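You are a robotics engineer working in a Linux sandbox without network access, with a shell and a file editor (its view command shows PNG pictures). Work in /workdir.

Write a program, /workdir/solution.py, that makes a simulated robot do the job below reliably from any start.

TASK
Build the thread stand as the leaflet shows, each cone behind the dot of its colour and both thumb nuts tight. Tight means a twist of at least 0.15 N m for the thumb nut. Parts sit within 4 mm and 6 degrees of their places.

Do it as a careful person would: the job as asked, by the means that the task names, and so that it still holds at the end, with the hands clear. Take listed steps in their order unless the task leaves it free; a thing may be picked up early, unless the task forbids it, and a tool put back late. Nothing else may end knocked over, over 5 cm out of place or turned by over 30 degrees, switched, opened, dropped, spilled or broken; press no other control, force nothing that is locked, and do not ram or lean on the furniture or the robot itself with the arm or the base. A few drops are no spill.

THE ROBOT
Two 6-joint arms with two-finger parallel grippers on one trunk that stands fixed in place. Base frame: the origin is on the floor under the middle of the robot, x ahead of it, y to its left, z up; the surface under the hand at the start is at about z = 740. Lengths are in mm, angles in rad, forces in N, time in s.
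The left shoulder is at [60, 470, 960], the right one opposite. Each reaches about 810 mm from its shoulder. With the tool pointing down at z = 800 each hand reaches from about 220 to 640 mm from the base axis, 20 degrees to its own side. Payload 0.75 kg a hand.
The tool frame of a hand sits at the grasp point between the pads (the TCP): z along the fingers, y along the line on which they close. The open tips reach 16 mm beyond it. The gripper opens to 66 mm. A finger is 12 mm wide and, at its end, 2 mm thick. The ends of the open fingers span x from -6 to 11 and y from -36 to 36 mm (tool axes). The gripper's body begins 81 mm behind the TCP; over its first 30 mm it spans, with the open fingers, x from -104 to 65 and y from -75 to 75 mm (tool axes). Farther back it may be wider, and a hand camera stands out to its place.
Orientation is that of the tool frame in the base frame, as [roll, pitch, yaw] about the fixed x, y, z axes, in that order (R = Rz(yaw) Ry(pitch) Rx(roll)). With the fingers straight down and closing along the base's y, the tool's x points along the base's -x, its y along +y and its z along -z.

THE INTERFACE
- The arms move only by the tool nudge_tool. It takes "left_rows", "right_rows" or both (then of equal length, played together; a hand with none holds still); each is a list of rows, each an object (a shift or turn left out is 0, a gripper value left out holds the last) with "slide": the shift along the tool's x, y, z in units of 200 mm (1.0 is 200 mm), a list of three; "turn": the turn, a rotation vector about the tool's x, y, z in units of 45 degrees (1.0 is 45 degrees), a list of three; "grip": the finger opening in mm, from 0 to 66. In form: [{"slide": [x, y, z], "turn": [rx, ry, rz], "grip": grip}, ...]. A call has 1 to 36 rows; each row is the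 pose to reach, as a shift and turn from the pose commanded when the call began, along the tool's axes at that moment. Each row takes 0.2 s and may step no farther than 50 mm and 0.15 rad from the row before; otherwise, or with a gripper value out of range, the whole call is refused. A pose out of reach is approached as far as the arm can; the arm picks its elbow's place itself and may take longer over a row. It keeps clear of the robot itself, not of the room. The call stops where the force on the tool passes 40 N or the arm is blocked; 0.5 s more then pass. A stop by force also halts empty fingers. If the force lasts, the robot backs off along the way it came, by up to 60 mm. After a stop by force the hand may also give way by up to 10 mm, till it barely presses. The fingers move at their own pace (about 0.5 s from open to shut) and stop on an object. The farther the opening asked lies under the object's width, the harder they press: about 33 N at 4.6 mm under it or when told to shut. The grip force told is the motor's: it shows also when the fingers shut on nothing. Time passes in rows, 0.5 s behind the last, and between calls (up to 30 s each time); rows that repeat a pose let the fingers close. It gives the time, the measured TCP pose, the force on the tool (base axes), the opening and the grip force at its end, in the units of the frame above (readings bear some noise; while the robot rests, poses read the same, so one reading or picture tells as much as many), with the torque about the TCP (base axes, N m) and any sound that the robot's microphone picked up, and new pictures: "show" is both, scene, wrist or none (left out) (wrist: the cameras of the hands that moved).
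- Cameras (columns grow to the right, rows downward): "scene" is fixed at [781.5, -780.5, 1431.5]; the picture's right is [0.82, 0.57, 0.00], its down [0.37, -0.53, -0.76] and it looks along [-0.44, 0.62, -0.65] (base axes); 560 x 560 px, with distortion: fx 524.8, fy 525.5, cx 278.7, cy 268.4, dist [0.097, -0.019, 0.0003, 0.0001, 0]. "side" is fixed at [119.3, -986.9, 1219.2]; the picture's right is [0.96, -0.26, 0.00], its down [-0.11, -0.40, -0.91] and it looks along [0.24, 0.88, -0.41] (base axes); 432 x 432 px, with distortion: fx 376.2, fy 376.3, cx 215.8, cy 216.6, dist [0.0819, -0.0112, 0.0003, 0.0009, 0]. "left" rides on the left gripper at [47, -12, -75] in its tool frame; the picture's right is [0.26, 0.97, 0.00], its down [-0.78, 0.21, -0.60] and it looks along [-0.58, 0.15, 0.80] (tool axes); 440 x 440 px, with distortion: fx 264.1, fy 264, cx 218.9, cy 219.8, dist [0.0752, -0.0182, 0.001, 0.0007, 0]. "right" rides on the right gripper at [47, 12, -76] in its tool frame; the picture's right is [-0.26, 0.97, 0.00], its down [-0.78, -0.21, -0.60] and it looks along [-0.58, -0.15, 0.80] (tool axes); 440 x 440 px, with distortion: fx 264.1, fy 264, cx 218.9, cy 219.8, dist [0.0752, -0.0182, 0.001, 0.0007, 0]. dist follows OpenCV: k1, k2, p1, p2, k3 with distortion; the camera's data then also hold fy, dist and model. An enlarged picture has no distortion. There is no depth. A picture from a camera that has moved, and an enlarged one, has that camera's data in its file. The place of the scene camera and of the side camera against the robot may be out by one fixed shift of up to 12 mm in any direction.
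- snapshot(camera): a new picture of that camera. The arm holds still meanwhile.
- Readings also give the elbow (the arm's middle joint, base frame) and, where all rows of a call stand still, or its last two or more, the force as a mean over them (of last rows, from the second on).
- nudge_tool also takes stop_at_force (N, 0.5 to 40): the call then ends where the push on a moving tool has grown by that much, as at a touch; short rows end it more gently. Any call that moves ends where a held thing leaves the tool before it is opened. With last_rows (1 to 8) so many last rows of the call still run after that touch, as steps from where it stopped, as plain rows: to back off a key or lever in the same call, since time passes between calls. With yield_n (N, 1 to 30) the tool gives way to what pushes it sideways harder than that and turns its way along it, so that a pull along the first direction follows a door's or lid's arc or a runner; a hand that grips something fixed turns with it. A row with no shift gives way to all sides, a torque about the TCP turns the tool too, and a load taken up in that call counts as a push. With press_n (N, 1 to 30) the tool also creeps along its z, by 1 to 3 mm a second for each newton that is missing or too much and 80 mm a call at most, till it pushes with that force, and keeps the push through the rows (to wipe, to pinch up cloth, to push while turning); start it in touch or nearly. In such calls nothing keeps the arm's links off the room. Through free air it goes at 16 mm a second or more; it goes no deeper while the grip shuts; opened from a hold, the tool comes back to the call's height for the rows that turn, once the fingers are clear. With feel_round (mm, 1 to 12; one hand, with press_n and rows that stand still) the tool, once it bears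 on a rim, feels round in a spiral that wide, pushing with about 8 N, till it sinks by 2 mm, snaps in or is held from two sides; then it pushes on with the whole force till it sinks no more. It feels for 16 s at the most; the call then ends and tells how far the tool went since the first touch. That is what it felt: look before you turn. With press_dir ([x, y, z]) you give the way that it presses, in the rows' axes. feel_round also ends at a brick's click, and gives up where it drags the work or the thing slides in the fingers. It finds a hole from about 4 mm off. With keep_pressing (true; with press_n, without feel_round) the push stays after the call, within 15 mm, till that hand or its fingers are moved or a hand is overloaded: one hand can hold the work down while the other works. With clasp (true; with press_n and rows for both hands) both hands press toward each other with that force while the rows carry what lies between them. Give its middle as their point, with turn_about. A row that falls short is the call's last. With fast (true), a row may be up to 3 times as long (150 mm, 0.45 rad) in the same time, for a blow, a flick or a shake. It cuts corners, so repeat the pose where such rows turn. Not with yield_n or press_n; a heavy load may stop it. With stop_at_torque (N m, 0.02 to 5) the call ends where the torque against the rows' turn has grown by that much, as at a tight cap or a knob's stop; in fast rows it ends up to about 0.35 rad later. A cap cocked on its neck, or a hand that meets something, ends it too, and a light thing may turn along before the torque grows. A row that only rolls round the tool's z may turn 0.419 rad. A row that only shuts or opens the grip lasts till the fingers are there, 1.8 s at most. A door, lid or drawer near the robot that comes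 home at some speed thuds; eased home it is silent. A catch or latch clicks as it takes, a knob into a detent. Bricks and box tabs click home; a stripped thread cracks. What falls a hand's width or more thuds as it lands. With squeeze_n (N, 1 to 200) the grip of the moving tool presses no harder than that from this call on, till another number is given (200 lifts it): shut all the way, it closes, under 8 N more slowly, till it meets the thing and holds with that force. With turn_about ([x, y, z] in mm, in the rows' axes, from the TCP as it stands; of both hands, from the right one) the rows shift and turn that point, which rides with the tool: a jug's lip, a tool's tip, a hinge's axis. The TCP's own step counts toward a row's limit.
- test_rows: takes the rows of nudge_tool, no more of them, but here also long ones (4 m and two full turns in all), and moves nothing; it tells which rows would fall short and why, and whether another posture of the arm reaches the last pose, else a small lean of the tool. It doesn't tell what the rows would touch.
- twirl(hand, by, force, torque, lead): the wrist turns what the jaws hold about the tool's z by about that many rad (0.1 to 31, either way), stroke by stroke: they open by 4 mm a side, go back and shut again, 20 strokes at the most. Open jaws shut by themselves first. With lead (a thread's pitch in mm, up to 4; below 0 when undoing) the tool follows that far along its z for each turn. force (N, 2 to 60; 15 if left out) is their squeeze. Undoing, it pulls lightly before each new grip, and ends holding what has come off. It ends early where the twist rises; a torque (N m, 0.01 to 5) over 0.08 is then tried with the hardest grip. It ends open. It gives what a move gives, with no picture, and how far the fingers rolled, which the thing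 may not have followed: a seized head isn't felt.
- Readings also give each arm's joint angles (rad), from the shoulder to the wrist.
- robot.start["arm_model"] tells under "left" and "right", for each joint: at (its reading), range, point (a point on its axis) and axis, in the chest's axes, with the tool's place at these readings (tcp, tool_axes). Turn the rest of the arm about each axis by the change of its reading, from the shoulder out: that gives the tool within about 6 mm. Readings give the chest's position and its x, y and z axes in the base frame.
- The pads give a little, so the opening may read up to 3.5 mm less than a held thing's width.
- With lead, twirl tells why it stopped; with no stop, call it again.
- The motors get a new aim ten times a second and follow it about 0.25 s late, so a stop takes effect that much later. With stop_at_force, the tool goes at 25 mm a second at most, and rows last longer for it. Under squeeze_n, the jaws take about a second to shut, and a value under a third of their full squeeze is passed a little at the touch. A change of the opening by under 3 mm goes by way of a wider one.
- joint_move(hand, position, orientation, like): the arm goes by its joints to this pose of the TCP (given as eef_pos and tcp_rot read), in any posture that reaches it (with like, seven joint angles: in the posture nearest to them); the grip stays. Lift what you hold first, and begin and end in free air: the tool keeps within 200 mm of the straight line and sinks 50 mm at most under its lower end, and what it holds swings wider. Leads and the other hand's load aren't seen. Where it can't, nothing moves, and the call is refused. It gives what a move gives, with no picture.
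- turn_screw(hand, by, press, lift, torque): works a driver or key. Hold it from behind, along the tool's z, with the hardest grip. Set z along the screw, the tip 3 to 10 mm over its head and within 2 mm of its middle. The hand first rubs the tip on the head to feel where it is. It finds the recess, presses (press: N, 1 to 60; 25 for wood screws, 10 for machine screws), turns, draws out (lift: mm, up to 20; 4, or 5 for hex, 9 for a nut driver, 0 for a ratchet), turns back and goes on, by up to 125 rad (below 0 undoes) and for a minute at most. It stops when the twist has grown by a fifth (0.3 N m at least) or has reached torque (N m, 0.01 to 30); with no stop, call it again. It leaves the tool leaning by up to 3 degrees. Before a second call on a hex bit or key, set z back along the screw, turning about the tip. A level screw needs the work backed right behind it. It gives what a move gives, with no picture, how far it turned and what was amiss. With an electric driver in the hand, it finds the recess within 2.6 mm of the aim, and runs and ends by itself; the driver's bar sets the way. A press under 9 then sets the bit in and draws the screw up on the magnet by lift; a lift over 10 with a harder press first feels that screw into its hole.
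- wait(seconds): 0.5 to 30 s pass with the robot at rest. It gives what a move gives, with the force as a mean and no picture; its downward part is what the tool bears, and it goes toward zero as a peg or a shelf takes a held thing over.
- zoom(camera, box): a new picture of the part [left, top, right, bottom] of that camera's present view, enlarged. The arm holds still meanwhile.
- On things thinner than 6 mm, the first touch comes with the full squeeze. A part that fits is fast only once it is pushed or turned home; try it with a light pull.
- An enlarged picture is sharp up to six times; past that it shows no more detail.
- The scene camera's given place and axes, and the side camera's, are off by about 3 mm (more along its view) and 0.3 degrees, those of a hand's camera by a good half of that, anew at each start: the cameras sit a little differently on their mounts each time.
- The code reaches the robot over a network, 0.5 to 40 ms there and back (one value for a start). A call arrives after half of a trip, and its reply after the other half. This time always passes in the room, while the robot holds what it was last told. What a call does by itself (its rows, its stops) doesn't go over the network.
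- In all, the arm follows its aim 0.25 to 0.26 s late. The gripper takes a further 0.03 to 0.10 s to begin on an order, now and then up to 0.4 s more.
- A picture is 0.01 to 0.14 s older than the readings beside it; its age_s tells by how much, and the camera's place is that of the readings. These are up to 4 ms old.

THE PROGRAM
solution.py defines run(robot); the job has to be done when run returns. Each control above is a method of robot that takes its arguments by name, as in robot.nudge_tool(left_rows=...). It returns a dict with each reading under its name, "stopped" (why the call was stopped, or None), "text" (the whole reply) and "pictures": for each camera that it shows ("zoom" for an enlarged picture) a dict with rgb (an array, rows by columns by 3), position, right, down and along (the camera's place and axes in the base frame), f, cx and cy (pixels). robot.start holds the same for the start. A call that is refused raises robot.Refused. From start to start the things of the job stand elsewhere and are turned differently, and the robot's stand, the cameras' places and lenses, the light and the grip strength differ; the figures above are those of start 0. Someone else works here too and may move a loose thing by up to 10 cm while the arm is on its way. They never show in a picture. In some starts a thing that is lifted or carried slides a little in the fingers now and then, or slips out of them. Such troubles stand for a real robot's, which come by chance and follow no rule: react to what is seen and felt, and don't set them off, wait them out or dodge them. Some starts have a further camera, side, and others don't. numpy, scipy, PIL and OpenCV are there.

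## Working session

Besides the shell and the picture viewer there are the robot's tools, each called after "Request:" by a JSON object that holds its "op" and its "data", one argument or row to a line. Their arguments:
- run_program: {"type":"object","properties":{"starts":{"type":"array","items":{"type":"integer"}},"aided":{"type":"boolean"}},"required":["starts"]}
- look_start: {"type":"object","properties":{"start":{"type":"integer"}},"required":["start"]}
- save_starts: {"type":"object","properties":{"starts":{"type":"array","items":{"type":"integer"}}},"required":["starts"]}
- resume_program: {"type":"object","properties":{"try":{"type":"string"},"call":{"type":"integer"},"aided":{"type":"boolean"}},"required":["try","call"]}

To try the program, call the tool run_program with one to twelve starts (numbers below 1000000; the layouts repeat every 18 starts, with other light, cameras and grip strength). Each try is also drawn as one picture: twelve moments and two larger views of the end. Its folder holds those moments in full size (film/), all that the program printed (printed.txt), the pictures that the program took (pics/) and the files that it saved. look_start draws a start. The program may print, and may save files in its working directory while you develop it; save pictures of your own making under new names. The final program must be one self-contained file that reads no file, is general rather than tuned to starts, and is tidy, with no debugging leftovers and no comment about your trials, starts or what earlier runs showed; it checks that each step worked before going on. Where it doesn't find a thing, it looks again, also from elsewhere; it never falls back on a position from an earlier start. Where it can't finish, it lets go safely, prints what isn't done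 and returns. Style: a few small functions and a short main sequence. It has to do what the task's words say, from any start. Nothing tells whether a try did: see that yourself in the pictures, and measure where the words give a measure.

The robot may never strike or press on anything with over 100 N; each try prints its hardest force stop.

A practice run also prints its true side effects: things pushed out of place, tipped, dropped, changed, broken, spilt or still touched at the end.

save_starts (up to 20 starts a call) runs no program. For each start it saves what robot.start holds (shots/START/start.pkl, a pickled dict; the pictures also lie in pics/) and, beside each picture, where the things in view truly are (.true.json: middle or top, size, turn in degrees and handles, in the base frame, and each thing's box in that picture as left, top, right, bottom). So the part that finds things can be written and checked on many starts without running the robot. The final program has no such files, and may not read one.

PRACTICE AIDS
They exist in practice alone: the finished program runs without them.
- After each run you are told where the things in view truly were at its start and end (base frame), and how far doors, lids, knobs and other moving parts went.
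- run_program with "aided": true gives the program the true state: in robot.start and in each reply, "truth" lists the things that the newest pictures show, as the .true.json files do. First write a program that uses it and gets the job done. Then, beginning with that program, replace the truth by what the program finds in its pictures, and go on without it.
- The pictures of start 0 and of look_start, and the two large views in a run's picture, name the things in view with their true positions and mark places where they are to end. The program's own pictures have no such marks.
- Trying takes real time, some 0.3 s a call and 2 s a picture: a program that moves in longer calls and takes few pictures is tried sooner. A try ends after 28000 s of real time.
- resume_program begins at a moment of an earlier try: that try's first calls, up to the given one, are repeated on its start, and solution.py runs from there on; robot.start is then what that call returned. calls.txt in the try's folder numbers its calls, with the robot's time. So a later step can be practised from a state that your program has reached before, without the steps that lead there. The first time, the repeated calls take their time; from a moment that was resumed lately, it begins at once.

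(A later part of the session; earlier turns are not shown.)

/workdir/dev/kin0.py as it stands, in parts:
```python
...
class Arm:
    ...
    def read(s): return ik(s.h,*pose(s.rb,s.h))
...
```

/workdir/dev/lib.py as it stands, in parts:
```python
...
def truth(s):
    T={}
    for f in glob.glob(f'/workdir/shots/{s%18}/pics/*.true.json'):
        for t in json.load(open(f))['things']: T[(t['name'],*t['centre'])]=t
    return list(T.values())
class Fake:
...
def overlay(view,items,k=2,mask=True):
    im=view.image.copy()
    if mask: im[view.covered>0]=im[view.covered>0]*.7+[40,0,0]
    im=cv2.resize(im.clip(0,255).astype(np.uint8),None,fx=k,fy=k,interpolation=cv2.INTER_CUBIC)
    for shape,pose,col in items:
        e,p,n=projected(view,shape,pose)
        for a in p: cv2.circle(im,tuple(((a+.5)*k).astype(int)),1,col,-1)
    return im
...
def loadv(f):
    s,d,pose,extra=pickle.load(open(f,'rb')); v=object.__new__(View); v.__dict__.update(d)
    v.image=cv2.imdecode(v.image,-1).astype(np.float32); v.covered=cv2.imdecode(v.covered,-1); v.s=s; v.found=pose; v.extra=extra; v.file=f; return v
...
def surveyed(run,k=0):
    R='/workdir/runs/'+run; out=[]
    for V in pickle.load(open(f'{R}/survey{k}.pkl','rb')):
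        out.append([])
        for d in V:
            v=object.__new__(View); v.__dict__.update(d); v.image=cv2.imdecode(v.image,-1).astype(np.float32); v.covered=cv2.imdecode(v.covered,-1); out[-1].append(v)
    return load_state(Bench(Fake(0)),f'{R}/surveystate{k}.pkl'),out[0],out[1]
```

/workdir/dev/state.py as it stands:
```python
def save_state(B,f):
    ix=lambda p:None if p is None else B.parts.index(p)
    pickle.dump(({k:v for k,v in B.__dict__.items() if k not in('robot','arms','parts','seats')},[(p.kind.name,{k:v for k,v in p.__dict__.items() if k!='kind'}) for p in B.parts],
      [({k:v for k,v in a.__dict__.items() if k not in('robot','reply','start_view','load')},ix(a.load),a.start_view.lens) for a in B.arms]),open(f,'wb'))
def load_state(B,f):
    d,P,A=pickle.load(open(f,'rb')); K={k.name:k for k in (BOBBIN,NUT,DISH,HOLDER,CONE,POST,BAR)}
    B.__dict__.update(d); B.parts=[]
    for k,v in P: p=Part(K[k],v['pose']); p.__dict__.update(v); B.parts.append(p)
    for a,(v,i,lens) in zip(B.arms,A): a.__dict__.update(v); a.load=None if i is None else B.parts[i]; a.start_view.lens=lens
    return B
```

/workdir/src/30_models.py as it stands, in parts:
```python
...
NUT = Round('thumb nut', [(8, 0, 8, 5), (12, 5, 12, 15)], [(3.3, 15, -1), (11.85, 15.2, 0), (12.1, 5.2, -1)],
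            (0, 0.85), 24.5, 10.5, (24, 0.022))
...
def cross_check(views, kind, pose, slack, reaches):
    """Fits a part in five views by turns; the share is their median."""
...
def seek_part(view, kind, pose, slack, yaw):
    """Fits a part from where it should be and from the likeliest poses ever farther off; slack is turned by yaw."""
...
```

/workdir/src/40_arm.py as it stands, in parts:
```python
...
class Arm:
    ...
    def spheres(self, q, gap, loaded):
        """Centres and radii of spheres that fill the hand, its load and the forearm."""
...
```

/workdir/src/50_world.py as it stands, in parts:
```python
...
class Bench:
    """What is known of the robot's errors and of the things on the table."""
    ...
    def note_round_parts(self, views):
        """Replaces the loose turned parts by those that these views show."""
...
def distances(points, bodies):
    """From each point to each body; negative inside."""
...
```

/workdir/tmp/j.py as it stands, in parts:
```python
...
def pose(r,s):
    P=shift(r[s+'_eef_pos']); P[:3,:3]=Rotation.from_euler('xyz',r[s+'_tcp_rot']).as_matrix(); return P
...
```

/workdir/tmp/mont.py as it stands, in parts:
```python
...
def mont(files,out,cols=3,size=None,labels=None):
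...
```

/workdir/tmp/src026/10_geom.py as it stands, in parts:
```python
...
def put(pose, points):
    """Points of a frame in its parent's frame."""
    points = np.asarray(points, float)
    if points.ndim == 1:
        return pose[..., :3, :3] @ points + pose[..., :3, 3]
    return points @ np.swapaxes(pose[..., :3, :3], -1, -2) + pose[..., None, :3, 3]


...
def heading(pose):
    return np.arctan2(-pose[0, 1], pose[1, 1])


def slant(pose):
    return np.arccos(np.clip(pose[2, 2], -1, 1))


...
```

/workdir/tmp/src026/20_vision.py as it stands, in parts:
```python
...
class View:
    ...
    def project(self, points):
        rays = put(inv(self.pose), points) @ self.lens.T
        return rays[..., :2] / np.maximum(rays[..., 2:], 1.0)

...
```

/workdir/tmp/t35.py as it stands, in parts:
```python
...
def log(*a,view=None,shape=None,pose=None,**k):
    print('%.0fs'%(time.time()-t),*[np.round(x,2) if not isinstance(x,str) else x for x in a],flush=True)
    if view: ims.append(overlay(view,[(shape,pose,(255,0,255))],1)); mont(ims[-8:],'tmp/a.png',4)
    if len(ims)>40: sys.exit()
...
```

```bash
cd /workdir && ls runs | tail -4; cat dev/devhead.py; cat tmp/calls.py; python3 tmp/calls.py 027_start3 right 196 210; tail -30 runs/027_start3/out.txt | cut -c1-200
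```

```text
026_start64
026_start70
027_start12
027_start3


# ================= DEV =================
import pickle, time, sys, traceback
LOG=[]
class Rec:
    def __init__(s,robot): s.r=robot; s.Refused=robot.Refused; s.start=robot.start; s.n=0; s.t=0; s.truth=robot.start.get('truth'); LOG.append(('start',{},s.strip(robot.start),0))
    def strip(s,r):
        d=dict(r); d['pictures']={k:{a:b for a,b in v.items() if a!='rgb'} for k,v in r.get('pictures',{}).items()}; return d
    def __getattr__(s,name):
        def f(**kw):
            t=time.time(); r=getattr(s.r,name)(**kw); s.n+=1; s.t=r.get('t',s.t)
            if r.get('truth'): s.truth=r['truth']
            LOG.append((name,kw,s.strip(r),time.time()-t)); return r
        return f
    def save(s): pickle.dump(LOG,open('log.pkl','wb'))
np.set_printoptions(precision=2,suppress=True,linewidth=170)
OUT=[None,None,0]
def log(*a,view=None,shape=None,pose=None,extra=None,snap=0):
    if OUT[0] is None: OUT[0]=open('out.txt','w')
    f=lambda x:'%.2f'%x if isinstance(x,(float,np.floating)) else ' '.join(map(f,x)) if isinstance(x,list) else str(np.round(x,1)) if isinstance(x,np.ndarray) else str(x)
    s=' '.join(f(x) for x in a); rb=OUT[1]
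    if snap:
        cv2.imwrite('t%04d.jpg'%rb.n,rb.r.zoom(camera='scene',box=[130,70,530,470])['pictures']['zoom']['rgb'][:,:,::-1]); s+=' @'+'>'.join(f.name for f in traceback.extract_tb(sys.exc_info()[2]))
    if view is not None:
        im=view.image.copy(); im[view.covered>0]=im[view.covered>0]*.8+[25,0,0]; im=im.clip(0,255).astype(np.uint8)
        if shape is not None:
            for p in projected(view,shape,pose)[1]: cv2.circle(im,tuple(((p)*16).astype(int)),10,(255,0,255),-1,cv2.LINE_AA,4)
        cv2.imwrite('m%04d.jpg'%rb.n,im[:,:,::-1])
        d=dict(view.__dict__); d['image']=cv2.imencode('.png',d['image'].astype(np.uint8))[1]; d['covered']=cv2.imencode('.png',d['covered'])[1]
        pickle.dump((s,d,pose,extra),open('v%04d.pkl'%rb.n,'wb'))
    OUT[0].write('%d %.0fs %s\n'%(rb.n,rb.t,' '.join(s.split()))); OUT[0].flush()
def WHICH(robot):
    D={(316.2, 158.9, 1079.8): 0, (355.4, 219.3, 1047.9): 1, (333.2, 114.4, 1034.5): 2, (326.6, 133.6, 1013.0): 3, (349.1, 229.9, 1081.5): 4, (351.7, 226.2, 1064.8): 5, (368.2, 195.8, 1035.8): 6, (336.7, 247.0, 1053.5): 7, (387.1, 155.0, 955.8): 8, (367.0, 198.3, 1043.0): 9, (390.9, 284.2, 1045.7): 10, (354.8, 220.0, 1071.8): 11, (368.1, 197.2, 1018.3): 12, (444.3, 326.0, 985.6): 13, (329.7, 127.4, 1009.4): 14, (427.8, 298.1, 977.4): 15, (312.6, 165.5, 1041.4): 16, (375.1, 233.3, 997.5): 17}
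    k=min(D,key=lambda k:norm(np.subtract(k,robot.start['left_eef_pos'])))
    return D[k] if norm(np.subtract(k,robot.start['left_eef_pos']))<1 else -1
exec(open('dev/lib.py').read())
L=pickle.load(open('runs/%s/log.pkl'%sys.argv[1],'rb')); s=sys.argv[2]
for i in range(int(sys.argv[3]),int(sys.argv[4])+1):
    n,k,r,_=L[i]
    if n=='zoom': print(i,'zoom'); continue
    T=shift(r[s+'_eef_pos']); T[:3,:3]=Rotation.from_euler('xyz',r[s+'_tcp_rot']).as_matrix()
    extra=[l for l in r['text'].split('\n') if ': [' not in l and not l.startswith(('t:','left_','right_','chest'))]
    print(i,n[:5],len(k.get(s+'_rows',[])),'%.1f'%r['t'],r[s+'_eef_pos'],np.round(r[s+'_joint angles'],2),r[s+'_wrist_force'],r[s+'_finger_gap'],' '.join(extra)[:int(sys.argv[5]) if len(sys.argv)>5 else 90])
196 nudge 0 161.2 [262.7, -463.7, 1051.9] [ 0.09 -0.49  0.    2.06 -0.06  1.61  0.07] [2.7, 1.0, -0.1] 66.0 
197 nudge 0 162.1 [262.6, -463.8, 1051.9] [ 0.09 -0.49  0.    2.07 -0.06  1.61  0.07] [2.2, 1.4, 0.4] 66.0 
198 zoom
199 nudge 0 163.8 [262.6, -463.8, 1051.9] [ 0.09 -0.49  0.    2.07 -0.06  1.61  0.07] [1.7, 0.0, 0.0] 66.0 
200 zoom
201 nudge 0 164.8 [262.6, -463.8, 1051.9] [ 0.09 -0.49  0.    2.07 -0.06  1.61  0.07] [2.5, 0.3, 0.6] 66.0 
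202 nudge 0 166.2 [262.5, -463.9, 1051.9] [ 0.09 -0.49  0.    2.07 -0.06  1.61  0.07] [2.1, -0.4, 0.8] 66.0 
203 nudge 0 167.5 [262.5, -463.9, 1051.9] [ 0.09 -0.49  0.    2.07 -0.06  1.61  0.07] [2.5, 1.2, 0.8] 66.0 
204 nudge 0 175.0 [262.3, -464.0, 1052.0] [ 0.09 -0.49  0.    2.07 -0.06  1.61  0.07] [0.9, 0.9, -0.2] 66.0 
205 nudge 27 181.2 [501.6, -260.0, 855.4] [ 0.53  0.59  0.    1.41 -0.23  1.16 -1.01] [0.0, -0.2, 34.1] 66.0 
206 zoom
207 nudge 5 182.8 [504.7, -254.8, 853.3] [ 0.52  0.59  0.    1.42 -0.21  1.12 -1.02] [-3.4, -1.7, 2.2] 50.0 stops so far: 1, the hardest at 45 N stopped in row 5 (right hand): the force on the tool 
208 joint 0 183.5 [504.4, -254.0, 853.6] [ 0.53  0.59  0.    1.42 -0.21  1.12 -1.02] [-2.6, -0.5, 0.0] 50.0 stops so far: 1, the hardest at 45 N
209 joint 0 184.2 [504.5, -253.8, 853.8] [ 0.53  0.59  0.    1.42 -0.21  1.12 -1.02] [-1.2, -1.0, -1.5] 50.0 stops so far: 1, the hardest at 45 N
210 nudge 1 185.2 [503.9, -253.3, 853.7] [ 0.53  0.59  0.    1.42 -0.2   1.12 -1.02] [0.1, 0.6, 0.0] 61.0 stops so far: 1, the hardest at 45 N
173 132s measure dish right 0.85 74 [-0. -0. -0.] 0.13
173 132s hold [ 0.6 0. 20.9] [ 0.2 -0. ] 16.00
176 136s DROP dish [ 399.7 -316.1 871.3]
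179 139s measure holder left 0.96 164 [-0. -0. 0.5] 0.10
180 141s steer [ 0.6 -0.5 0.7]
181 141s measure holder left 0.95 156 [ 0.2 0.2 -0.2] 0.19
182 142s steer [-0. -0.3 1.8]
183 143s steer [-1. 0.6 -3.1]
184 144s steer [ 0.5 -0.7 0.7]
185 145s gap 39.50
186 145s measure holder left 0.95 122 [-0. 0.6 0.2] 0.14
186 145s hold [-0.5 -0.1 33.1] [0.2 0.1] 39.50
188 147s measure holder left 0.94 120 [-0. -0. 0.] 0.03
188 147s hold [-0.5 -0.1 33.1] [0.2 0.1] 39.50
191 151s DROP holder [367.5 319.7 884.5]
191 151s travel 9.36 5 6 6
193 159s measure holder left 0.91 162 [ 0.3 -0.3 0.3] 0.19
194 160s steer [0.5 1.5 1.1]
195 160s measure holder left 0.95 166 [-0. -0. 0.2] 0.13
196 161s steer [-0. -0.6 -0.1]
197 162s gap 39.20
198 162s measure holder left 0.95 126 [-0.1 1. -0. ] 0.16
198 162s hold [-4.4 0.2 33.5] [ 9.9 -0. ] 39.20
200 164s measure holder left 0.92 123 [ 0. 0. -0.] 0.27
200 164s hold [-4.3 0.2 33.5] [ 9.7 -0. ] 39.20
203 168s DROP holder [290.6 356.5 876.1]
206 181s measure thumb nut right 0.77 136 [ 0.5 -0.4 4. ] 1.51
207 183s FAIL stopped in row 5 (right hand): the force on the tool passed its limit at 45 N (the readings are from after the stop); the commanded pose is now the measured one
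211 186s travel 20.78 4 7 6
212 189s END @
```

```bash
cd /workdir && cat dev/lib.py dev/replay.py tmp/sub.py tmp/mont.py; ls runs/027_start3 | tail -30; ls runs/027_start3/pics | tail -12
```

```text
import os,sys,glob,json,pickle,time
os.environ['OPENBLAS_NUM_THREADS']='1'
for f in sorted(glob.glob('/workdir/src/*.py')): exec(compile(open(f).read(),f,'exec'))
sys.path.insert(0,'/workdir/tmp')
from mont import mont
np.set_printoptions(precision=2,suppress=True,linewidth=170)
def loadpic(f):
    d=json.load(open(f[:-4]+'.json')); d['rgb']=cv2.imread(f)[:,:,::-1].copy(); return d
def truth(s):
    T={}
    for f in glob.glob(f'/workdir/shots/{s%18}/pics/*.true.json'):
        for t in json.load(open(f))['things']: T[(t['name'],*t['centre'])]=t
    return list(T.values())
class Fake:
    def __init__(s,n=0): s.start=pickle.load(open(f'/workdir/shots/{n}/start.pkl','rb'))
    def zoom(s,camera,box): return {'pictures':{'zoom':s.start['pictures'][camera]}}
def overlay(view,items,k=2,mask=True):
    im=view.image.copy()
    if mask: im[view.covered>0]=im[view.covered>0]*.7+[40,0,0]
    im=cv2.resize(im.clip(0,255).astype(np.uint8),None,fx=k,fy=k,interpolation=cv2.INTER_CUBIC)
    for shape,pose,col in items:
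        e,p,n=projected(view,shape,pose)
        for a in p: cv2.circle(im,tuple(((a+.5)*k).astype(int)),1,col,-1)
    return im
def views(run):
    V,place,err=pickle.load(open(f'/workdir/runs/{run}/views.pkl','rb')); out=[]
    for s,t,d in V:
        v=object.__new__(View); v.__dict__.update(d); v.image=v.image.astype(np.float32); v.side=s; v.tag=t; out.append(v)
    return out,place,err
def log(*a,**k): pass
def loadv(f):
    s,d,pose,extra=pickle.load(open(f,'rb')); v=object.__new__(View); v.__dict__.update(d)
    v.image=cv2.imdecode(v.image,-1).astype(np.float32); v.covered=cv2.imdecode(v.covered,-1); v.s=s; v.found=pose; v.extra=extra; v.file=f; return v
exec(open('/workdir/dev/state.py').read())
def surveyed(run,k=0):
    R='/workdir/runs/'+run; out=[]
    for V in pickle.load(open(f'{R}/survey{k}.pkl','rb')):
        out.append([])
        for d in V:
            v=object.__new__(View); v.__dict__.update(d); v.image=cv2.imdecode(v.image,-1).astype(np.float32); v.covered=cv2.imdecode(v.covered,-1); out[-1].append(v)
    return load_state(Bench(Fake(0)),f'{R}/surveystate{k}.pkl'),out[0],out[1]
# usage: replay.py run call[,call..] -> runs/RUN/state<call>.pkl (bench state just before the call after it)
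import os,sys,glob,pickle,tempfile
os.environ['OPENBLAS_NUM_THREADS']='1'
R='/workdir/runs/'+sys.argv[1]; CALLS=sorted(map(int,sys.argv[2].split(',')))
from functools import partial
exec(compile(open(R+'/solution.py').read(),R+'/solution.py','exec'))
exec(open('/workdir/dev/state.py').read())
os.chdir(tempfile.mkdtemp())
OLD=pickle.load(open(R+'/log.pkl','rb')); PICS=sorted(glob.glob(R+'/pics/*_zoom.png'),key=lambda f:int(os.path.basename(f).split('_')[0]))
rgb=lambda f:cv2.imread(f)[:,:,::-1].copy()
BB=[]; init=Bench.__init__
def init2(s,r): init(s,r); BB.append(s)
Bench.__init__=init2
class Replay:
    class Refused(Exception): pass
    def __init__(s):
        s.start=OLD[0][2]; s.i=0
        for k,v in s.start['pictures'].items(): v['rgb']=rgb(f'{R}/pics/000_{k}.png')
    def __getattr__(s,name):
        def f(**kw):
            if kw.get('camera')=='scene' and kw.get('box')==[130,70,530,470]: return {'pictures':{'zoom':{'rgb':rgb(PICS.pop(0))}}}
            if s.i in CALLS:
                save_state(BB[0],f'{R}/state{s.i}.pkl')
                if s.i==CALLS[-1]: os._exit(0)
            s.i+=1; n,k,r,_=OLD[s.i]; assert n==name,(s.i,n,name)
            if name=='zoom': r['pictures']['zoom']['rgb']=rgb(PICS.pop(0))
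            return r
        return f
run(Replay()); print('ran to the end',open('out.txt').read()[-200:])
def sub(f,a,b):
    f='/workdir/'+f; s=open(f).read(); assert s.count(a)==1,(f,a[:60],s.count(a)); open(f,'w').write(s.replace(a,b))
def cut(f,a,b,new):
    f='/workdir/'+f; s=open(f).read(); i=s.index(a); j=s.index(b,i+1) if b else len(s); open(f,'w').write(s[:i]+new+s[j:])
G,M,A,W,P,S,N=['src/%s.py'%n for n in('10_geom','30_models','40_arm','50_world','60_plan','70_skills','80_main')]; V='src/20_vision.py'
import sys
from PIL import Image, ImageDraw
def mont(files,out,cols=3,size=None,labels=None):
    ims=[Image.open(f).convert('RGB') if isinstance(f,str) else Image.fromarray(f) for f in files]
    if size: ims=[i.resize((size,int(size*i.size[1]/i.size[0])),Image.LANCZOS) for i in ims]
    w=max(i.size[0] for i in ims);h=max(i.size[1] for i in ims)
    rows=(len(ims)+cols-1)//cols
    M=Image.new('RGB',(w*cols,h*rows))
    for k,i in enumerate(ims):
        M.paste(i,((k%cols)*w,(k//cols)*h))
        t=labels[k] if labels else (files[k].split('/')[-1] if isinstance(files[k],str) else str(k))
        ImageDraw.Draw(M).text(((k%cols)*w+3,(k//cols)*h+3),str(t),fill=(255,255,0))
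    M.save(out)
if __name__=='__main__':
    mont(sys.argv[4:],sys.argv[1],int(sys.argv[2]),int(sys.argv[3]) or None)
m0206.jpg
out.txt
pics
printed.txt
solution.py
t0212.jpg
v0005.pkl
v0026.pkl
v0135.pkl
v0138.pkl
v0141.pkl
v0145.pkl
v0147.pkl
v0152.pkl
v0154.pkl
v0158.pkl
v0160.pkl
v0165.pkl
v0167.pkl
v0171.pkl
v0173.pkl
v0179.pkl
v0181.pkl
v0186.pkl
v0188.pkl
v0193.pkl
v0195.pkl
v0198.pkl
v0200.pkl
v0206.pkl
215_zoom.json
215_zoom.png
217_zoom.json
217_zoom.png
220_zoom.json
220_zoom.png
222_zoom.json
222_zoom.png
230_zoom.json
230_zoom.png
237_zoom.json
237_zoom.png
```

```bash
cd /workdir && python3 dev/replay.py 027_start3 204,205 2>&1 | tail -3; cat dev/state.py; cat > tmp/t40.py <<'E'
exec(open('dev/lib.py').read())
b=load_state(Bench(Fake(0)),'runs/027_start3/state205.pkl')
arm=b.arms[0]
for p in b.parts: print(p.kind.name,p.colour,p.pose[:3,3])
print(arm.tool)
c,r=arm.spheres(arm.q,66,False)
for p in b.parts:
    d=distances(c,p.bodies)-r[:,None]
    if d.min()<30: i=np.unravel_index(d.argmin(),d.shape); print(p.kind.name,d.min(),put(inv(arm.tool),c[i[0]]),r[i[0]],'top in tool',put(inv(arm.tool),p.top))
for t in truth(3):
    if 'post' in t['name'] or 'rack' in t['name']: print(t['name'],t['centre'],t.get('size'))
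E
python3 tmp/t40.py; ls runs/027_start3/film; cat runs/027_start3/calls.txt | sed -n 203,210p | cut -c1-100
```

```text
def save_state(B,f):
    ix=lambda p:None if p is None else B.parts.index(p)
    pickle.dump(({k:v for k,v in B.__dict__.items() if k not in('robot','arms','parts','seats')},[(p.kind.name,{k:v for k,v in p.__dict__.items() if k!='kind'}) for p in B.parts],
      [({k:v for k,v in a.__dict__.items() if k not in('robot','reply','start_view','load')},ix(a.load),a.start_view.lens) for a in B.arms]),open(f,'wb'))
def load_state(B,f):
    d,P,A=pickle.load(open(f,'rb')); K={k.name:k for k in (BOBBIN,NUT,DISH,HOLDER,CONE,POST,BAR)}
    B.__dict__.update(d); B.parts=[]
    for k,v in P: p=Part(K[k],v['pose']); p.__dict__.update(v); B.parts.append(p)
    for a,(v,i,lens) in zip(B.arms,A): a.__dict__.update(v); a.load=None if i is None else B.parts[i]; a.start_view.lens=lens
    return B
post None [ 533.8  -308.48  746.  ]
post None [ 532.31 -208.49  746.  ]
guide bar None [262.3   76.58 760.  ]
cone blue [445.45 358.09 746.  ]
cone red [438.52 468.83 746.  ]
cone yellow [527.14 462.64 746.  ]
cone green [533.83 363.59 746.  ]
dish None [ 396.1  -201.01  879.59]
dish None [ 399.69 -316.08  871.27]
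dish None [ 308.91 -316.05  746.  ]
dish None [ 307.29 -206.09  746.  ]
holder None [367.48 319.69 884.5 ]
holder None [290.59 356.55 876.07]
holder None [355.56 445.1  746.  ]
holder None [287.15 458.23 746.  ]
thumb nut None [ 485.91 -272.53  746.  ]
thumb nut None [ 487.13 -163.16  746.  ]
bobbin None [ 500.73 -422.69  871.  ]
[[   0.01   -1.      0.1   503.61]
 [  -0.99   -0.02   -0.12 -249.13]
 [   0.13   -0.1    -0.99  854.48]
 [   0.      0.      0.      1.  ]]
post 6.06755256652832 [ 54. -14. -86.] 15.0 top in tool [ 73.23 -39.34 -99.8 ]
post 1.606332778930664 [  0. -38. -90.] 21.0 top in tool [ -25.98  -40.36 -112.28]
dish 15.694438934326172 [-17.  50. -43.] 10.0 top in tool [-43.69 101.6  -59.16]
square post [528.0, -218.0, 856.0] [12.0, 12.0, 220.0]
square post [528.0, -318.0, 856.0] [12.0, 12.0, 220.0]
00_0s.png
01_12s.png
02_32s.png
03_43s.png
04_56s.png
05_66s.png
06_99s.png
07_111s.png
08_126s.png
09_141s.png
10_167s.png
11_189s.png
203 167.5 s nudge_tool
204 175.0 s nudge_tool
205 181.2 s nudge_tool
206 181.2 s zoom
207 182.8 s nudge_tool
208 183.5 s joint_move
209 184.2 s joint_move
210 185.2 s nudge_tool
```

```bash
cd /workdir && tail -12 runs/027_start12/out.txt | cut -c1-160; cat > tmp/t41.py <<'E'
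exec(open('dev/lib.py').read())
ims=[]
for f in sorted(glob.glob('runs/027_start12/v02*.pkl'))[-2:]:
    v=loadv(f); start,tool,base,held,spread,rise=v.extra
    print(v.s,start[:3,3],spread,rise, put(inv(tool),start[:3,3]))
    ims.append(overlay(v,[(NUT.outline,start,(0,255,0))],1)); ims.append(overlay(v,[(NUT.outline,v.found,(255,0,255))],1))
    ims.append((255*(v.image/255)**0.5).astype(np.uint8))
mont(ims,'tmp/a.png',3)
E
python3 tmp/t41.py
```

```text
216 188s steer [ 0.9 -0.1 -0.6]
217 188s gap 23.60
218 188s measure thumb nut right 0.69 96 [-1.4 -0.3 0.4] 1.09
218 188s hold [ 0.1 0. 20. ] [-1.8 -0.5] 23.60
220 190s measure thumb nut right 0.80 112 [-0.4 -0.7 0.7] 1.55
220 190s hold [ 0.8 0.4 19.3] [-2.6 -1.5] 23.60
223 194s DROP thumb nut [ 476.8 -162.3 868.8]
223 194s travel 28.25 9 6 7
225 199s measure thumb nut right 0.43 73 [0.1 2.9 5.4] 1.08
225 199s FAIL the thumb nut is not where it was
227 202s travel 35.87 3 7 6
228 204s END @
measure thumb nut right 0.80 112 [-0.4 -0.7  0.7] 1.55 [ 473.37 -170.39  790.36] 3 3 [ 0.12  0.02 20.01]
measure thumb nut right 0.43 73 [0.1 2.9 5.4] 1.08 [ 442.8  -399.45  740.  ] 12 4 [-0.25  1.56 69.42]
```

View /workdir/tmp/a.png

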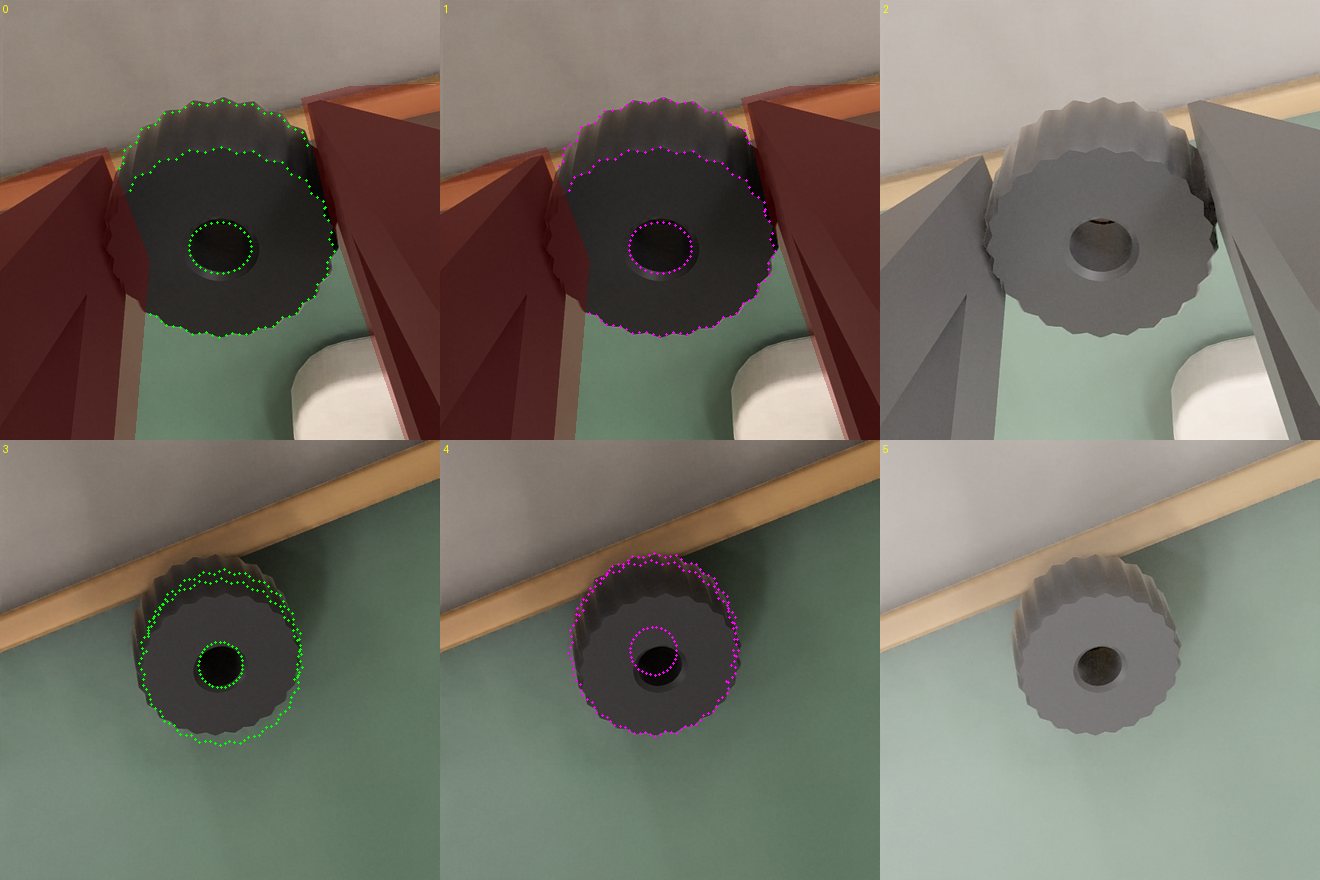

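```bash
cd /workdir && cat > tmp/t42.py <<'E'
exec(open('dev/lib.py').read())
for t in truth(12):
    if t['centre'][1]<-100: print(t['name'],t['centre'],t.get('size'))
v=loadv('runs/027_start12/v0225.pkl'); start,tool,base,held,spread,rise=v.extra
print(tool)
for tilt in (3,6,10,15):
    t=time.time(); m=seek_part(v,NUT,start,[12,12,4,tilt,tilt,5],heading(inv(start)@tool)); print(tilt,m.share,m.count,m.pose[:3,3],np.degrees(slant(m.pose)),time.time()-t)
E
python3 tmp/t42.py; grep -n "nut" runs/025_start30/out.txt runs/026_start48/out.txt | head -5 | cut -c1-200; cat runs/027_start12/printed.txt | cut -c1-300 | head -20
```

```text
cone dish [363.0, -462.0, 749.0] [69.0, 69.0, 18.0]
cone dish [302.0, -213.0, 755.0] [69.0, 69.0, 18.0]
cone dish [321.0, -333.0, 755.0] [69.0, 69.0, 18.0]
cone dish [423.0, -315.0, 755.0] [69.0, 69.0, 18.0]
square post [528.0, -218.0, 856.0] [12.0, 12.0, 220.0]
square post [528.0, -318.0, 856.0] [12.0, 12.0, 220.0]
[[   0.09    1.      0.01  440.24]
 [   0.98   -0.09    0.17 -411.01]
 [   0.17   -0.     -0.98  808.42]
 [   0.      0.      0.      1.  ]]
3 0.4915254237288136 87 [ 442.15 -395.89  743.19] 6.993317906695076 0.8039031028747559
6 0.7747252747252747 141 [ 442.09 -392.95  743.24] 26.274741859546808 0.13121366500854492
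10 0.7747252747252747 141 [ 442.09 -392.95  743.24] 26.27518392713577 0.1285228729248047
15 0.7747252747252747 141 [ 442.09 -392.95  743.24] 26.275344860386586 0.12553644180297852
runs/026_start48/out.txt:22:105 71s post post guide bar coneblue coneyellow conegreen conered dish dish dish dish holder holder holder holder thumb nut thumb nut bobbin
runs/026_start48/out.txt:71:227 181s post post guide bar coneblue coneyellow conered conegreen dish dish dish dish holder holder holder holder thumb nut thumb nut
Stopped: the thumb nut is not where it was. Not done: everything.grep: runs/025_start30/out.txt: No such file or directory
```

```bash
cd /workdir && python3 - <<'E'
import cv2,glob,sys
sys.path.insert(0,'tmp')
from mont import mont
F=sorted(glob.glob('runs/027_start12/film/*.png')); print(F)
ims=[cv2.imread(f)[:,:,::-1] for f in (F[0],F[3],F[5],F[-1])]; print(ims[0].shape)
h,w=ims[0].shape[:2]
mont([cv2.resize(i[int(h*.45):int(h*.85),int(w*.15):int(w*.6)],(600,540),interpolation=cv2.INTER_CUBIC) for i in ims],'tmp/a.png',2)
E
```

```text
['runs/027_start12/film/00_0s.png', 'runs/027_start12/film/01_11s.png', 'runs/027_start12/film/02_29s.png', 'runs/027_start12/film/03_41s.png', 'runs/027_start12/film/04_58s.png', 'runs/027_start12/film/05_69s.png', 'runs/027_start12/film/06_105s.png', 'runs/027_start12/film/07_117s.png', 'runs/027_start12/film/08_139s.png', 'runs/027_start12/film/09_156s.png', 'runs/027_start12/film/10_185s.png', 'runs/027_start12/film/11_204s.png']
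(400, 640, 3)
```

View /workdir/tmp/a.png

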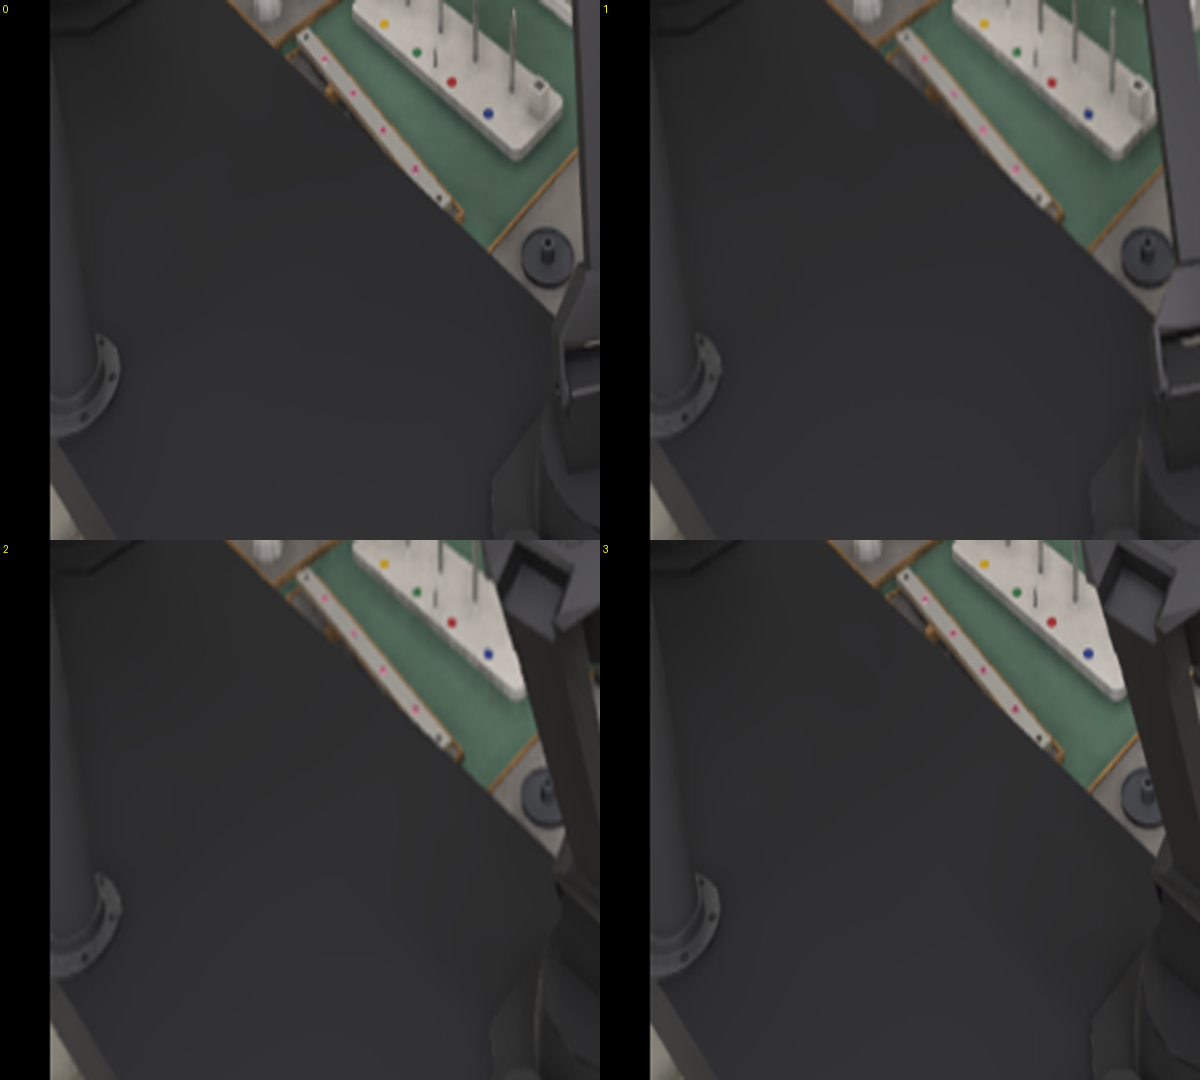

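```bash
cd /workdir && cat dev/survey.py | head -30; python3 dev/survey.py 027_start12 2>&1 | tail -2; cat > tmp/t43.py <<'E'
exec(open('dev/lib.py').read())
b,wide,close=surveyed('027_start12')
P=np.array([442.8,-397,750]); ims=[]
for v in close:
    p=v.project(P[None])[0]
    if (p>45).all() and (p<v.size-45).all():
        x,y=p.astype(int); ims.append(cv2.resize(v.image[y-45:y+45,x-45:x+45].astype(np.uint8),(270,270),interpolation=cv2.INTER_CUBIC))
mont(ims[:8],'tmp/a.png',4)
E
python3 tmp/t43.py
```

```text
# usage: survey.py run [k]  -> runs/RUN/survey<k>.pkl (views) + surveystate<k>.pkl, for the k-th look_around
import sys
K=int(sys.argv[2]) if len(sys.argv)>2 else 0
sys.argv=[sys.argv[0],sys.argv[1],'999999']
src=open('/workdir/dev/replay.py').read()
exec(src[:src.index('run(Replay())')])
N=[0]; WIDE=[None]; nb=Bench.note_bar; nr=Bench.note_round_parts
def pack(V): return [dict(v.__dict__,image=cv2.imencode('.png',v.image.astype(np.uint8))[1],covered=cv2.imencode('.png',v.covered)[1]) for v in V]
def nb2(s,v): WIDE[0]=v; nb(s,v)
def nr2(s,v):
    if N[0]==K:
        pickle.dump((pack(WIDE[0]),pack(v)),open(f'{R}/survey{K}.pkl','wb')); save_state(s,f'{R}/surveystate{K}.pkl'); os._exit(0)
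    N[0]+=1; nr(s,v)
Bench.note_bar=nb2; Bench.note_round_parts=nr2
run(Replay())
```

View /workdir/tmp/a.png

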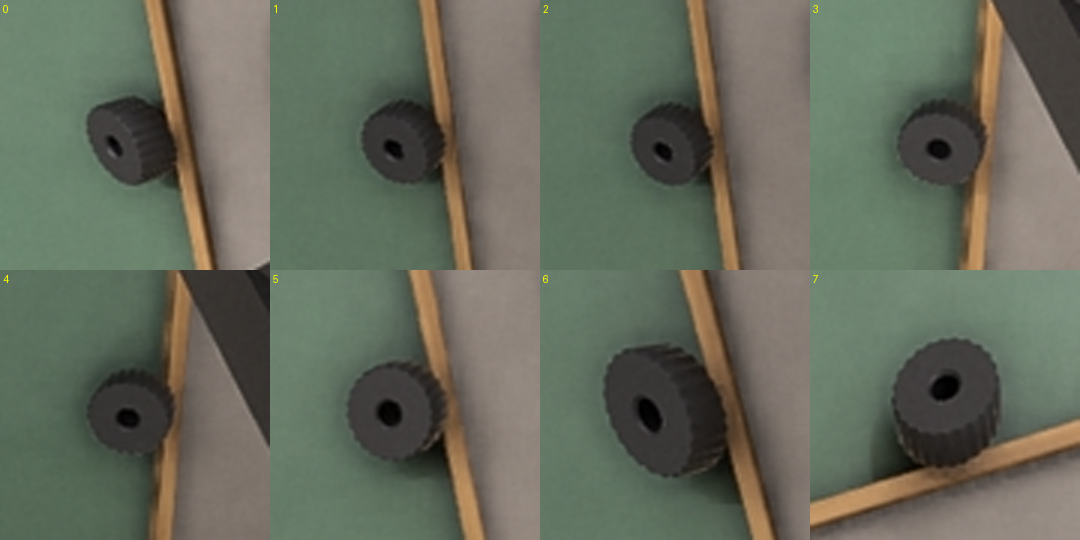

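```bash
cd /workdir && python3 - <<'E'
import glob,os,re,collections
D=collections.defaultdict(list)
for d in sorted(glob.glob('runs/0[12]*_start*')):
    n=int(d.split('start')[1]); 
    if int(d[5:8])<17: continue
    p=open(d+'/printed.txt').read() if os.path.exists(d+'/printed.txt') else ''
    D[n%18].append('%s:%d%s'%(d[6:8],n,'+' if 'is built' in p else '-'))
for k in sorted(D): print(k,' '.join(D[k]))
E
cat tmp/t12.py; cat tmp/t31.py; ls runs/*/survey0.pkl | tr '\n' ' '
```

```text
0 17:0- 18:0- 20:0- 24:18- 25:36+ 26:54-
1 24:19+ 26:55+
2 24:20- 25:38+
3 24:21- 25:39+ 27:3-
4 24:22- 25:40+
5 17:5- 25:23+ 26:59+
6 24:24- 25:42- 26:60+
7 19:7- 20:7- 25:25+
8 24:26- 25:44- 26:62-
9 24:27- 26:45+
10 18:10- 25:28- 26:64+
11 24:29- 26:47+
12 24:30- 26:48- 27:12-
13 17:13- 24:31- 26:49-
14 25:32+
15 24:33- 26:51-
16 18:16- 19:16- 20:16- 21:16- 22:16- 23:16- 25:34+ 26:70+
17 25:35+
exec(open('dev/dry.py').read()); exec(open('dev/state.py').read())
def locate_base(B,arm,moved=0): B.place[:2]+=best_slide(B)[:2]*.7; LOGS.append('pull')
def dry(B,n):
    t=time.time(); TIME[0]=0; LOGS.clear(); seat=None; B.reserved=[]
    try:
        for seat in list_seats(B):
            LOGS.append(seat.kind.name[0].upper()); (fit_bar if seat.kind is BAR else fit_on)(B,seat)
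            if seat.kind is BOBBIN: draw_base_closer(B)
    except Trouble as e: print('!!!!',seat.kind.name,e)
    print(n,round(TIME[0]),round(time.time()-t),' '.join(l.replace(' ','') for l in LOGS if len(sys.argv)>2 or l[0] in 'tUpr'),flush=True)
for n in eval(sys.argv[1]):
    if os.path.exists(f'tmp/state{n}.pkl'): dry(load_state(Bench(Fake(n%18)),f'tmp/state{n}.pkl'),n)
exec(open('dev/lib.py').read())
for R in sorted(glob.glob('runs/'+sys.argv[1])):
    B,wide,close=surveyed(R[5:],int(sys.argv[2]) if len(sys.argv)>2 else 0); F={}; fr=find_round; t=time.time()
    def find_round(v,k,*a):
        m=fr(v,k,*a); F.setdefault(k.name,[]).extend(m); return m
    B.note_round_parts(close); find_round=fr; s=R[9:]+' %.0fs'%(time.time()-t)
    for p in B.loose:
        ms=[m for m in F[p.kind.name] if apart(m.pose,p.pose)<12]
        s+=' %s%d/%.0f'%((p.colour or p.kind.name)[:2],len(ms),100*max([m.share for m in ms]+[0]))
    print(s,flush=True)
runs/025_start23/survey0.pkl runs/025_start25/survey0.pkl runs/025_start28/survey0.pkl runs/025_start32/survey0.pkl runs/025_start34/survey0.pkl runs/025_start35/survey0.pkl runs/025_start36/survey0.pkl runs/025_start38/survey0.pkl runs/025_start39/survey0.pkl runs/025_start40/survey0.pkl runs/025_start42/survey0.pkl runs/025_start44/survey0.pkl runs/026_start45/survey0.pkl runs/026_start47/survey0.pkl runs/026_start48/survey0.pkl runs/026_start49/survey0.pkl runs/026_start51/survey0.pkl runs/026_start54/survey0.pkl runs/026_start55/survey0.pkl runs/026_start59/survey0.pkl runs/026_start60/survey0.pkl runs/026_start62/survey0.pkl runs/026_start64/survey0.pkl runs/026_start70/survey0.pkl runs/027_start12/survey0.pkl 
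```

```bash
cd /workdir && cat > tmp/t44.py <<'E'
exec(open('dev/lib.py').read())
for R in sorted(glob.glob('runs/'+sys.argv[1])):
    if not os.path.exists(R+'/survey0.pkl'): continue
    B,wide,close=surveyed(R[5:]); B.note_round_parts(close); s=R[9:]; t=time.time()
    for p in B.loose:
        m=cross_check(close,p.kind,p.pose,[3,3,3,6,6,5],[8,5,3,2])
        s+=' %s%s%.0f/%.0f'%((p.colour or p.kind.name)[:2],'*' if p.pose[2,3]<742 else '',np.degrees(slant(m.pose)),100*m.share)
    print(s,'%.0fs'%(time.time()-t),flush=True)
E
python3 tmp/t44.py '025*' > tmp/o1.txt & python3 tmp/t44.py '02[67]*' > tmp/o2.txt; wait; cat tmp/o1.txt tmp/o2.txt
```

```text
start23 ye1/89 re2/91 bl1/88 gr1/87 di0/91 di*6/81 di0/81 di*3/81 ho0/94 ho1/0 ho*1/94 ho1/95 th*3/82 th16/0 bo*1/0 1s
start25 ye0/84 bl1/86 re1/88 gr1/81 di*0/99 di0/86 di0/85 di*3/72 ho0/89 ho*1/88 ho1/90 ho0/85 th2/85 th3/84 bo*9/87 1s
start28 ye0/92 re1/98 bl1/95 gr1/90 di*0/91 di0/79 di1/82 di6/78 ho*0/96 ho0/91 ho0/100 ho0/95 th9/88 th16/81 bo*3/98 1s
start32 ye*1/62 re1/0 bl1/85 gr*1/78 di0/76 di1/86 di0/85 di*3/82 ho*0/87 ho0/86 ho1/93 ho*1/87 th5/0 th5/64 bo*4/0 1s
start34 re1/86 bl1/88 ye1/82 gr2/79 di*6/82 di0/81 di1/85 di1/83 ho*0/77 ho0/85 ho*1/81 ho*1/89 th7/74 th6/80 bo*2/93 1s
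start35 ye0/95 bl1/94 re1/96 gr3/84 di*0/79 di1/75 di0/78 di*3/68 ho*0/93 ho0/93 ho0/97 ho0/92 th12/79 th19/0 bo*4/0 1s
start36 gr1/64 ye1/71 re2/78 bl1/75 di0/80 di*0/89 di0/80 di*3/78 ho1/75 ho1/0 ho1/74 ho1/80 th12/0 th5/0 bo9/0 1s
start38 bl1/95 gr1/91 ye1/91 re1/96 di*0/85 di1/75 di0/75 di*3/76 ho*1/94 ho0/93 ho1/96 ho*0/94 th*2/81 th17/0 bo7/0 1s
start39 ye2/82 re2/80 bl1/80 gr1/76 di0/0 di0/91 di0/82 di6/80 ho1/0 ho1/81 ho2/75 ho1/74 th0/89 th6/89 bo*2/100 1s
start40 ye2/85 re2/80 bl2/79 gr1/83 di0/81 di0/0 di*2/76 di0/72 ho*0/89 ho1/82 ho*1/84 ho*0/85 th13/0 th*1/81 bo1/0 1s
start42 ye2/79 bl1/80 re2/80 gr1/80 di0/0 di0/78 di0/90 di1/86 ho0/88 ho0/86 ho*0/84 ho*1/74 th11/68 th*4/84 bo*2/89 1s
start44 re1/90 bl1/90 gr1/86 ye1/92 di0/73 di0/72 di0/76 di*3/73 ho0/91 ho0/94 ho0/95 ho*0/93 th1/72 th*8/73 bo*0/0 1s
start45 gr0/75 bl1/81 ye0/77 re1/82 di0/90 di0/95 di*0/82 di0/95 ho0/86 ho0/87 ho*0/85 ho*1/82 th*1/86 th6/80 bo2/0 1s
start47 bl2/85 ye1/83 re1/85 gr1/78 di*0/77 di0/0 di0/84 di0/82 ho*1/92 ho0/0 ho0/86 ho1/88 th24/0 th*2/73 bo*3/90 1s
start48 bl1/84 ye2/82 gr1/77 re2/80 di*0/83 di0/0 di0/88 di0/74 ho1/0 ho0/81 ho1/80 ho1/81 th14/76 th*25/67 bo*1/0 1s
start49 gr0/80 bl2/79 ye0/85 re1/0 di0/0 di*0/96 di*0/91 di0/92 ho0/88 ho1/85 ho*1/89 ho*1/88 th7/71 th13/75 bo*7/0 1s
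start51 bl1/89 re1/86 ye1/76 gr1/82 di*0/84 di1/0 di*0/76 di0/85 ho0/92 ho0/86 ho0/88 ho0/87 th5/0 th6/0 bo*4/0 1s
start54 bl1/84 ye1/87 gr0/82 re1/89 di*0/76 di0/67 di0/64 di*1/70 ho0/90 ho1/0 ho1/76 ho0/71 th13/0 th4/72 bo0/0 1s
start55 ye1/93 bl0/97 gr1/89 re1/96 di*6/79 di0/70 di5/55 di*2/62 ho0/93 ho0/94 ho*0/88 ho*0/92 th2/69 th18/0 bo*0/0 1s
start59 re2/88 ye1/86 gr1/84 bl1/59 di0/97 di0/94 di*0/100 di*2/84 ho1/89 ho1/0 ho1/93 ho*1/92 th*3/87 th12/90 bo*0/0 1s
start60 ye2/83 bl1/91 gr1/83 re2/86 di0/0 di0/92 di0/83 di0/90 ho0/91 ho0/88 ho*0/93 ho*0/91 th*2/88 th9/82 bo*4/95 1s
start62 bl0/86 re2/83 gr1/84 ye1/84 di0/84 di0/80 di0/90 di*0/83 ho0/91 ho0/93 ho0/91 ho*1/82 th16/83 th*0/90 bo*0/0 1s
start64 ye0/91 bl1/92 re1/94 gr1/89 di*0/74 di0/74 di1/79 di6/61 ho*0/96 ho0/0 ho0/98 ho0/94 th15/64 th2/82 bo*0/0 1s
start70 ye0/86 gr3/65 re1/89 bl1/89 di0/90 di0/87 di*5/82 di0/92 ho0/96 ho*0/81 ho*0/0 ho*0/96 th11/72 th6/85 bo*3/92 1s
start12 ye1/92 gr1/90 bl1/90 re0/88 di*0/88 di0/92 di0/91 di0/90 ho0/91 ho0/94 ho0/89 ho0/92 th10/83 th*25/82 bo*2/94 2s
```

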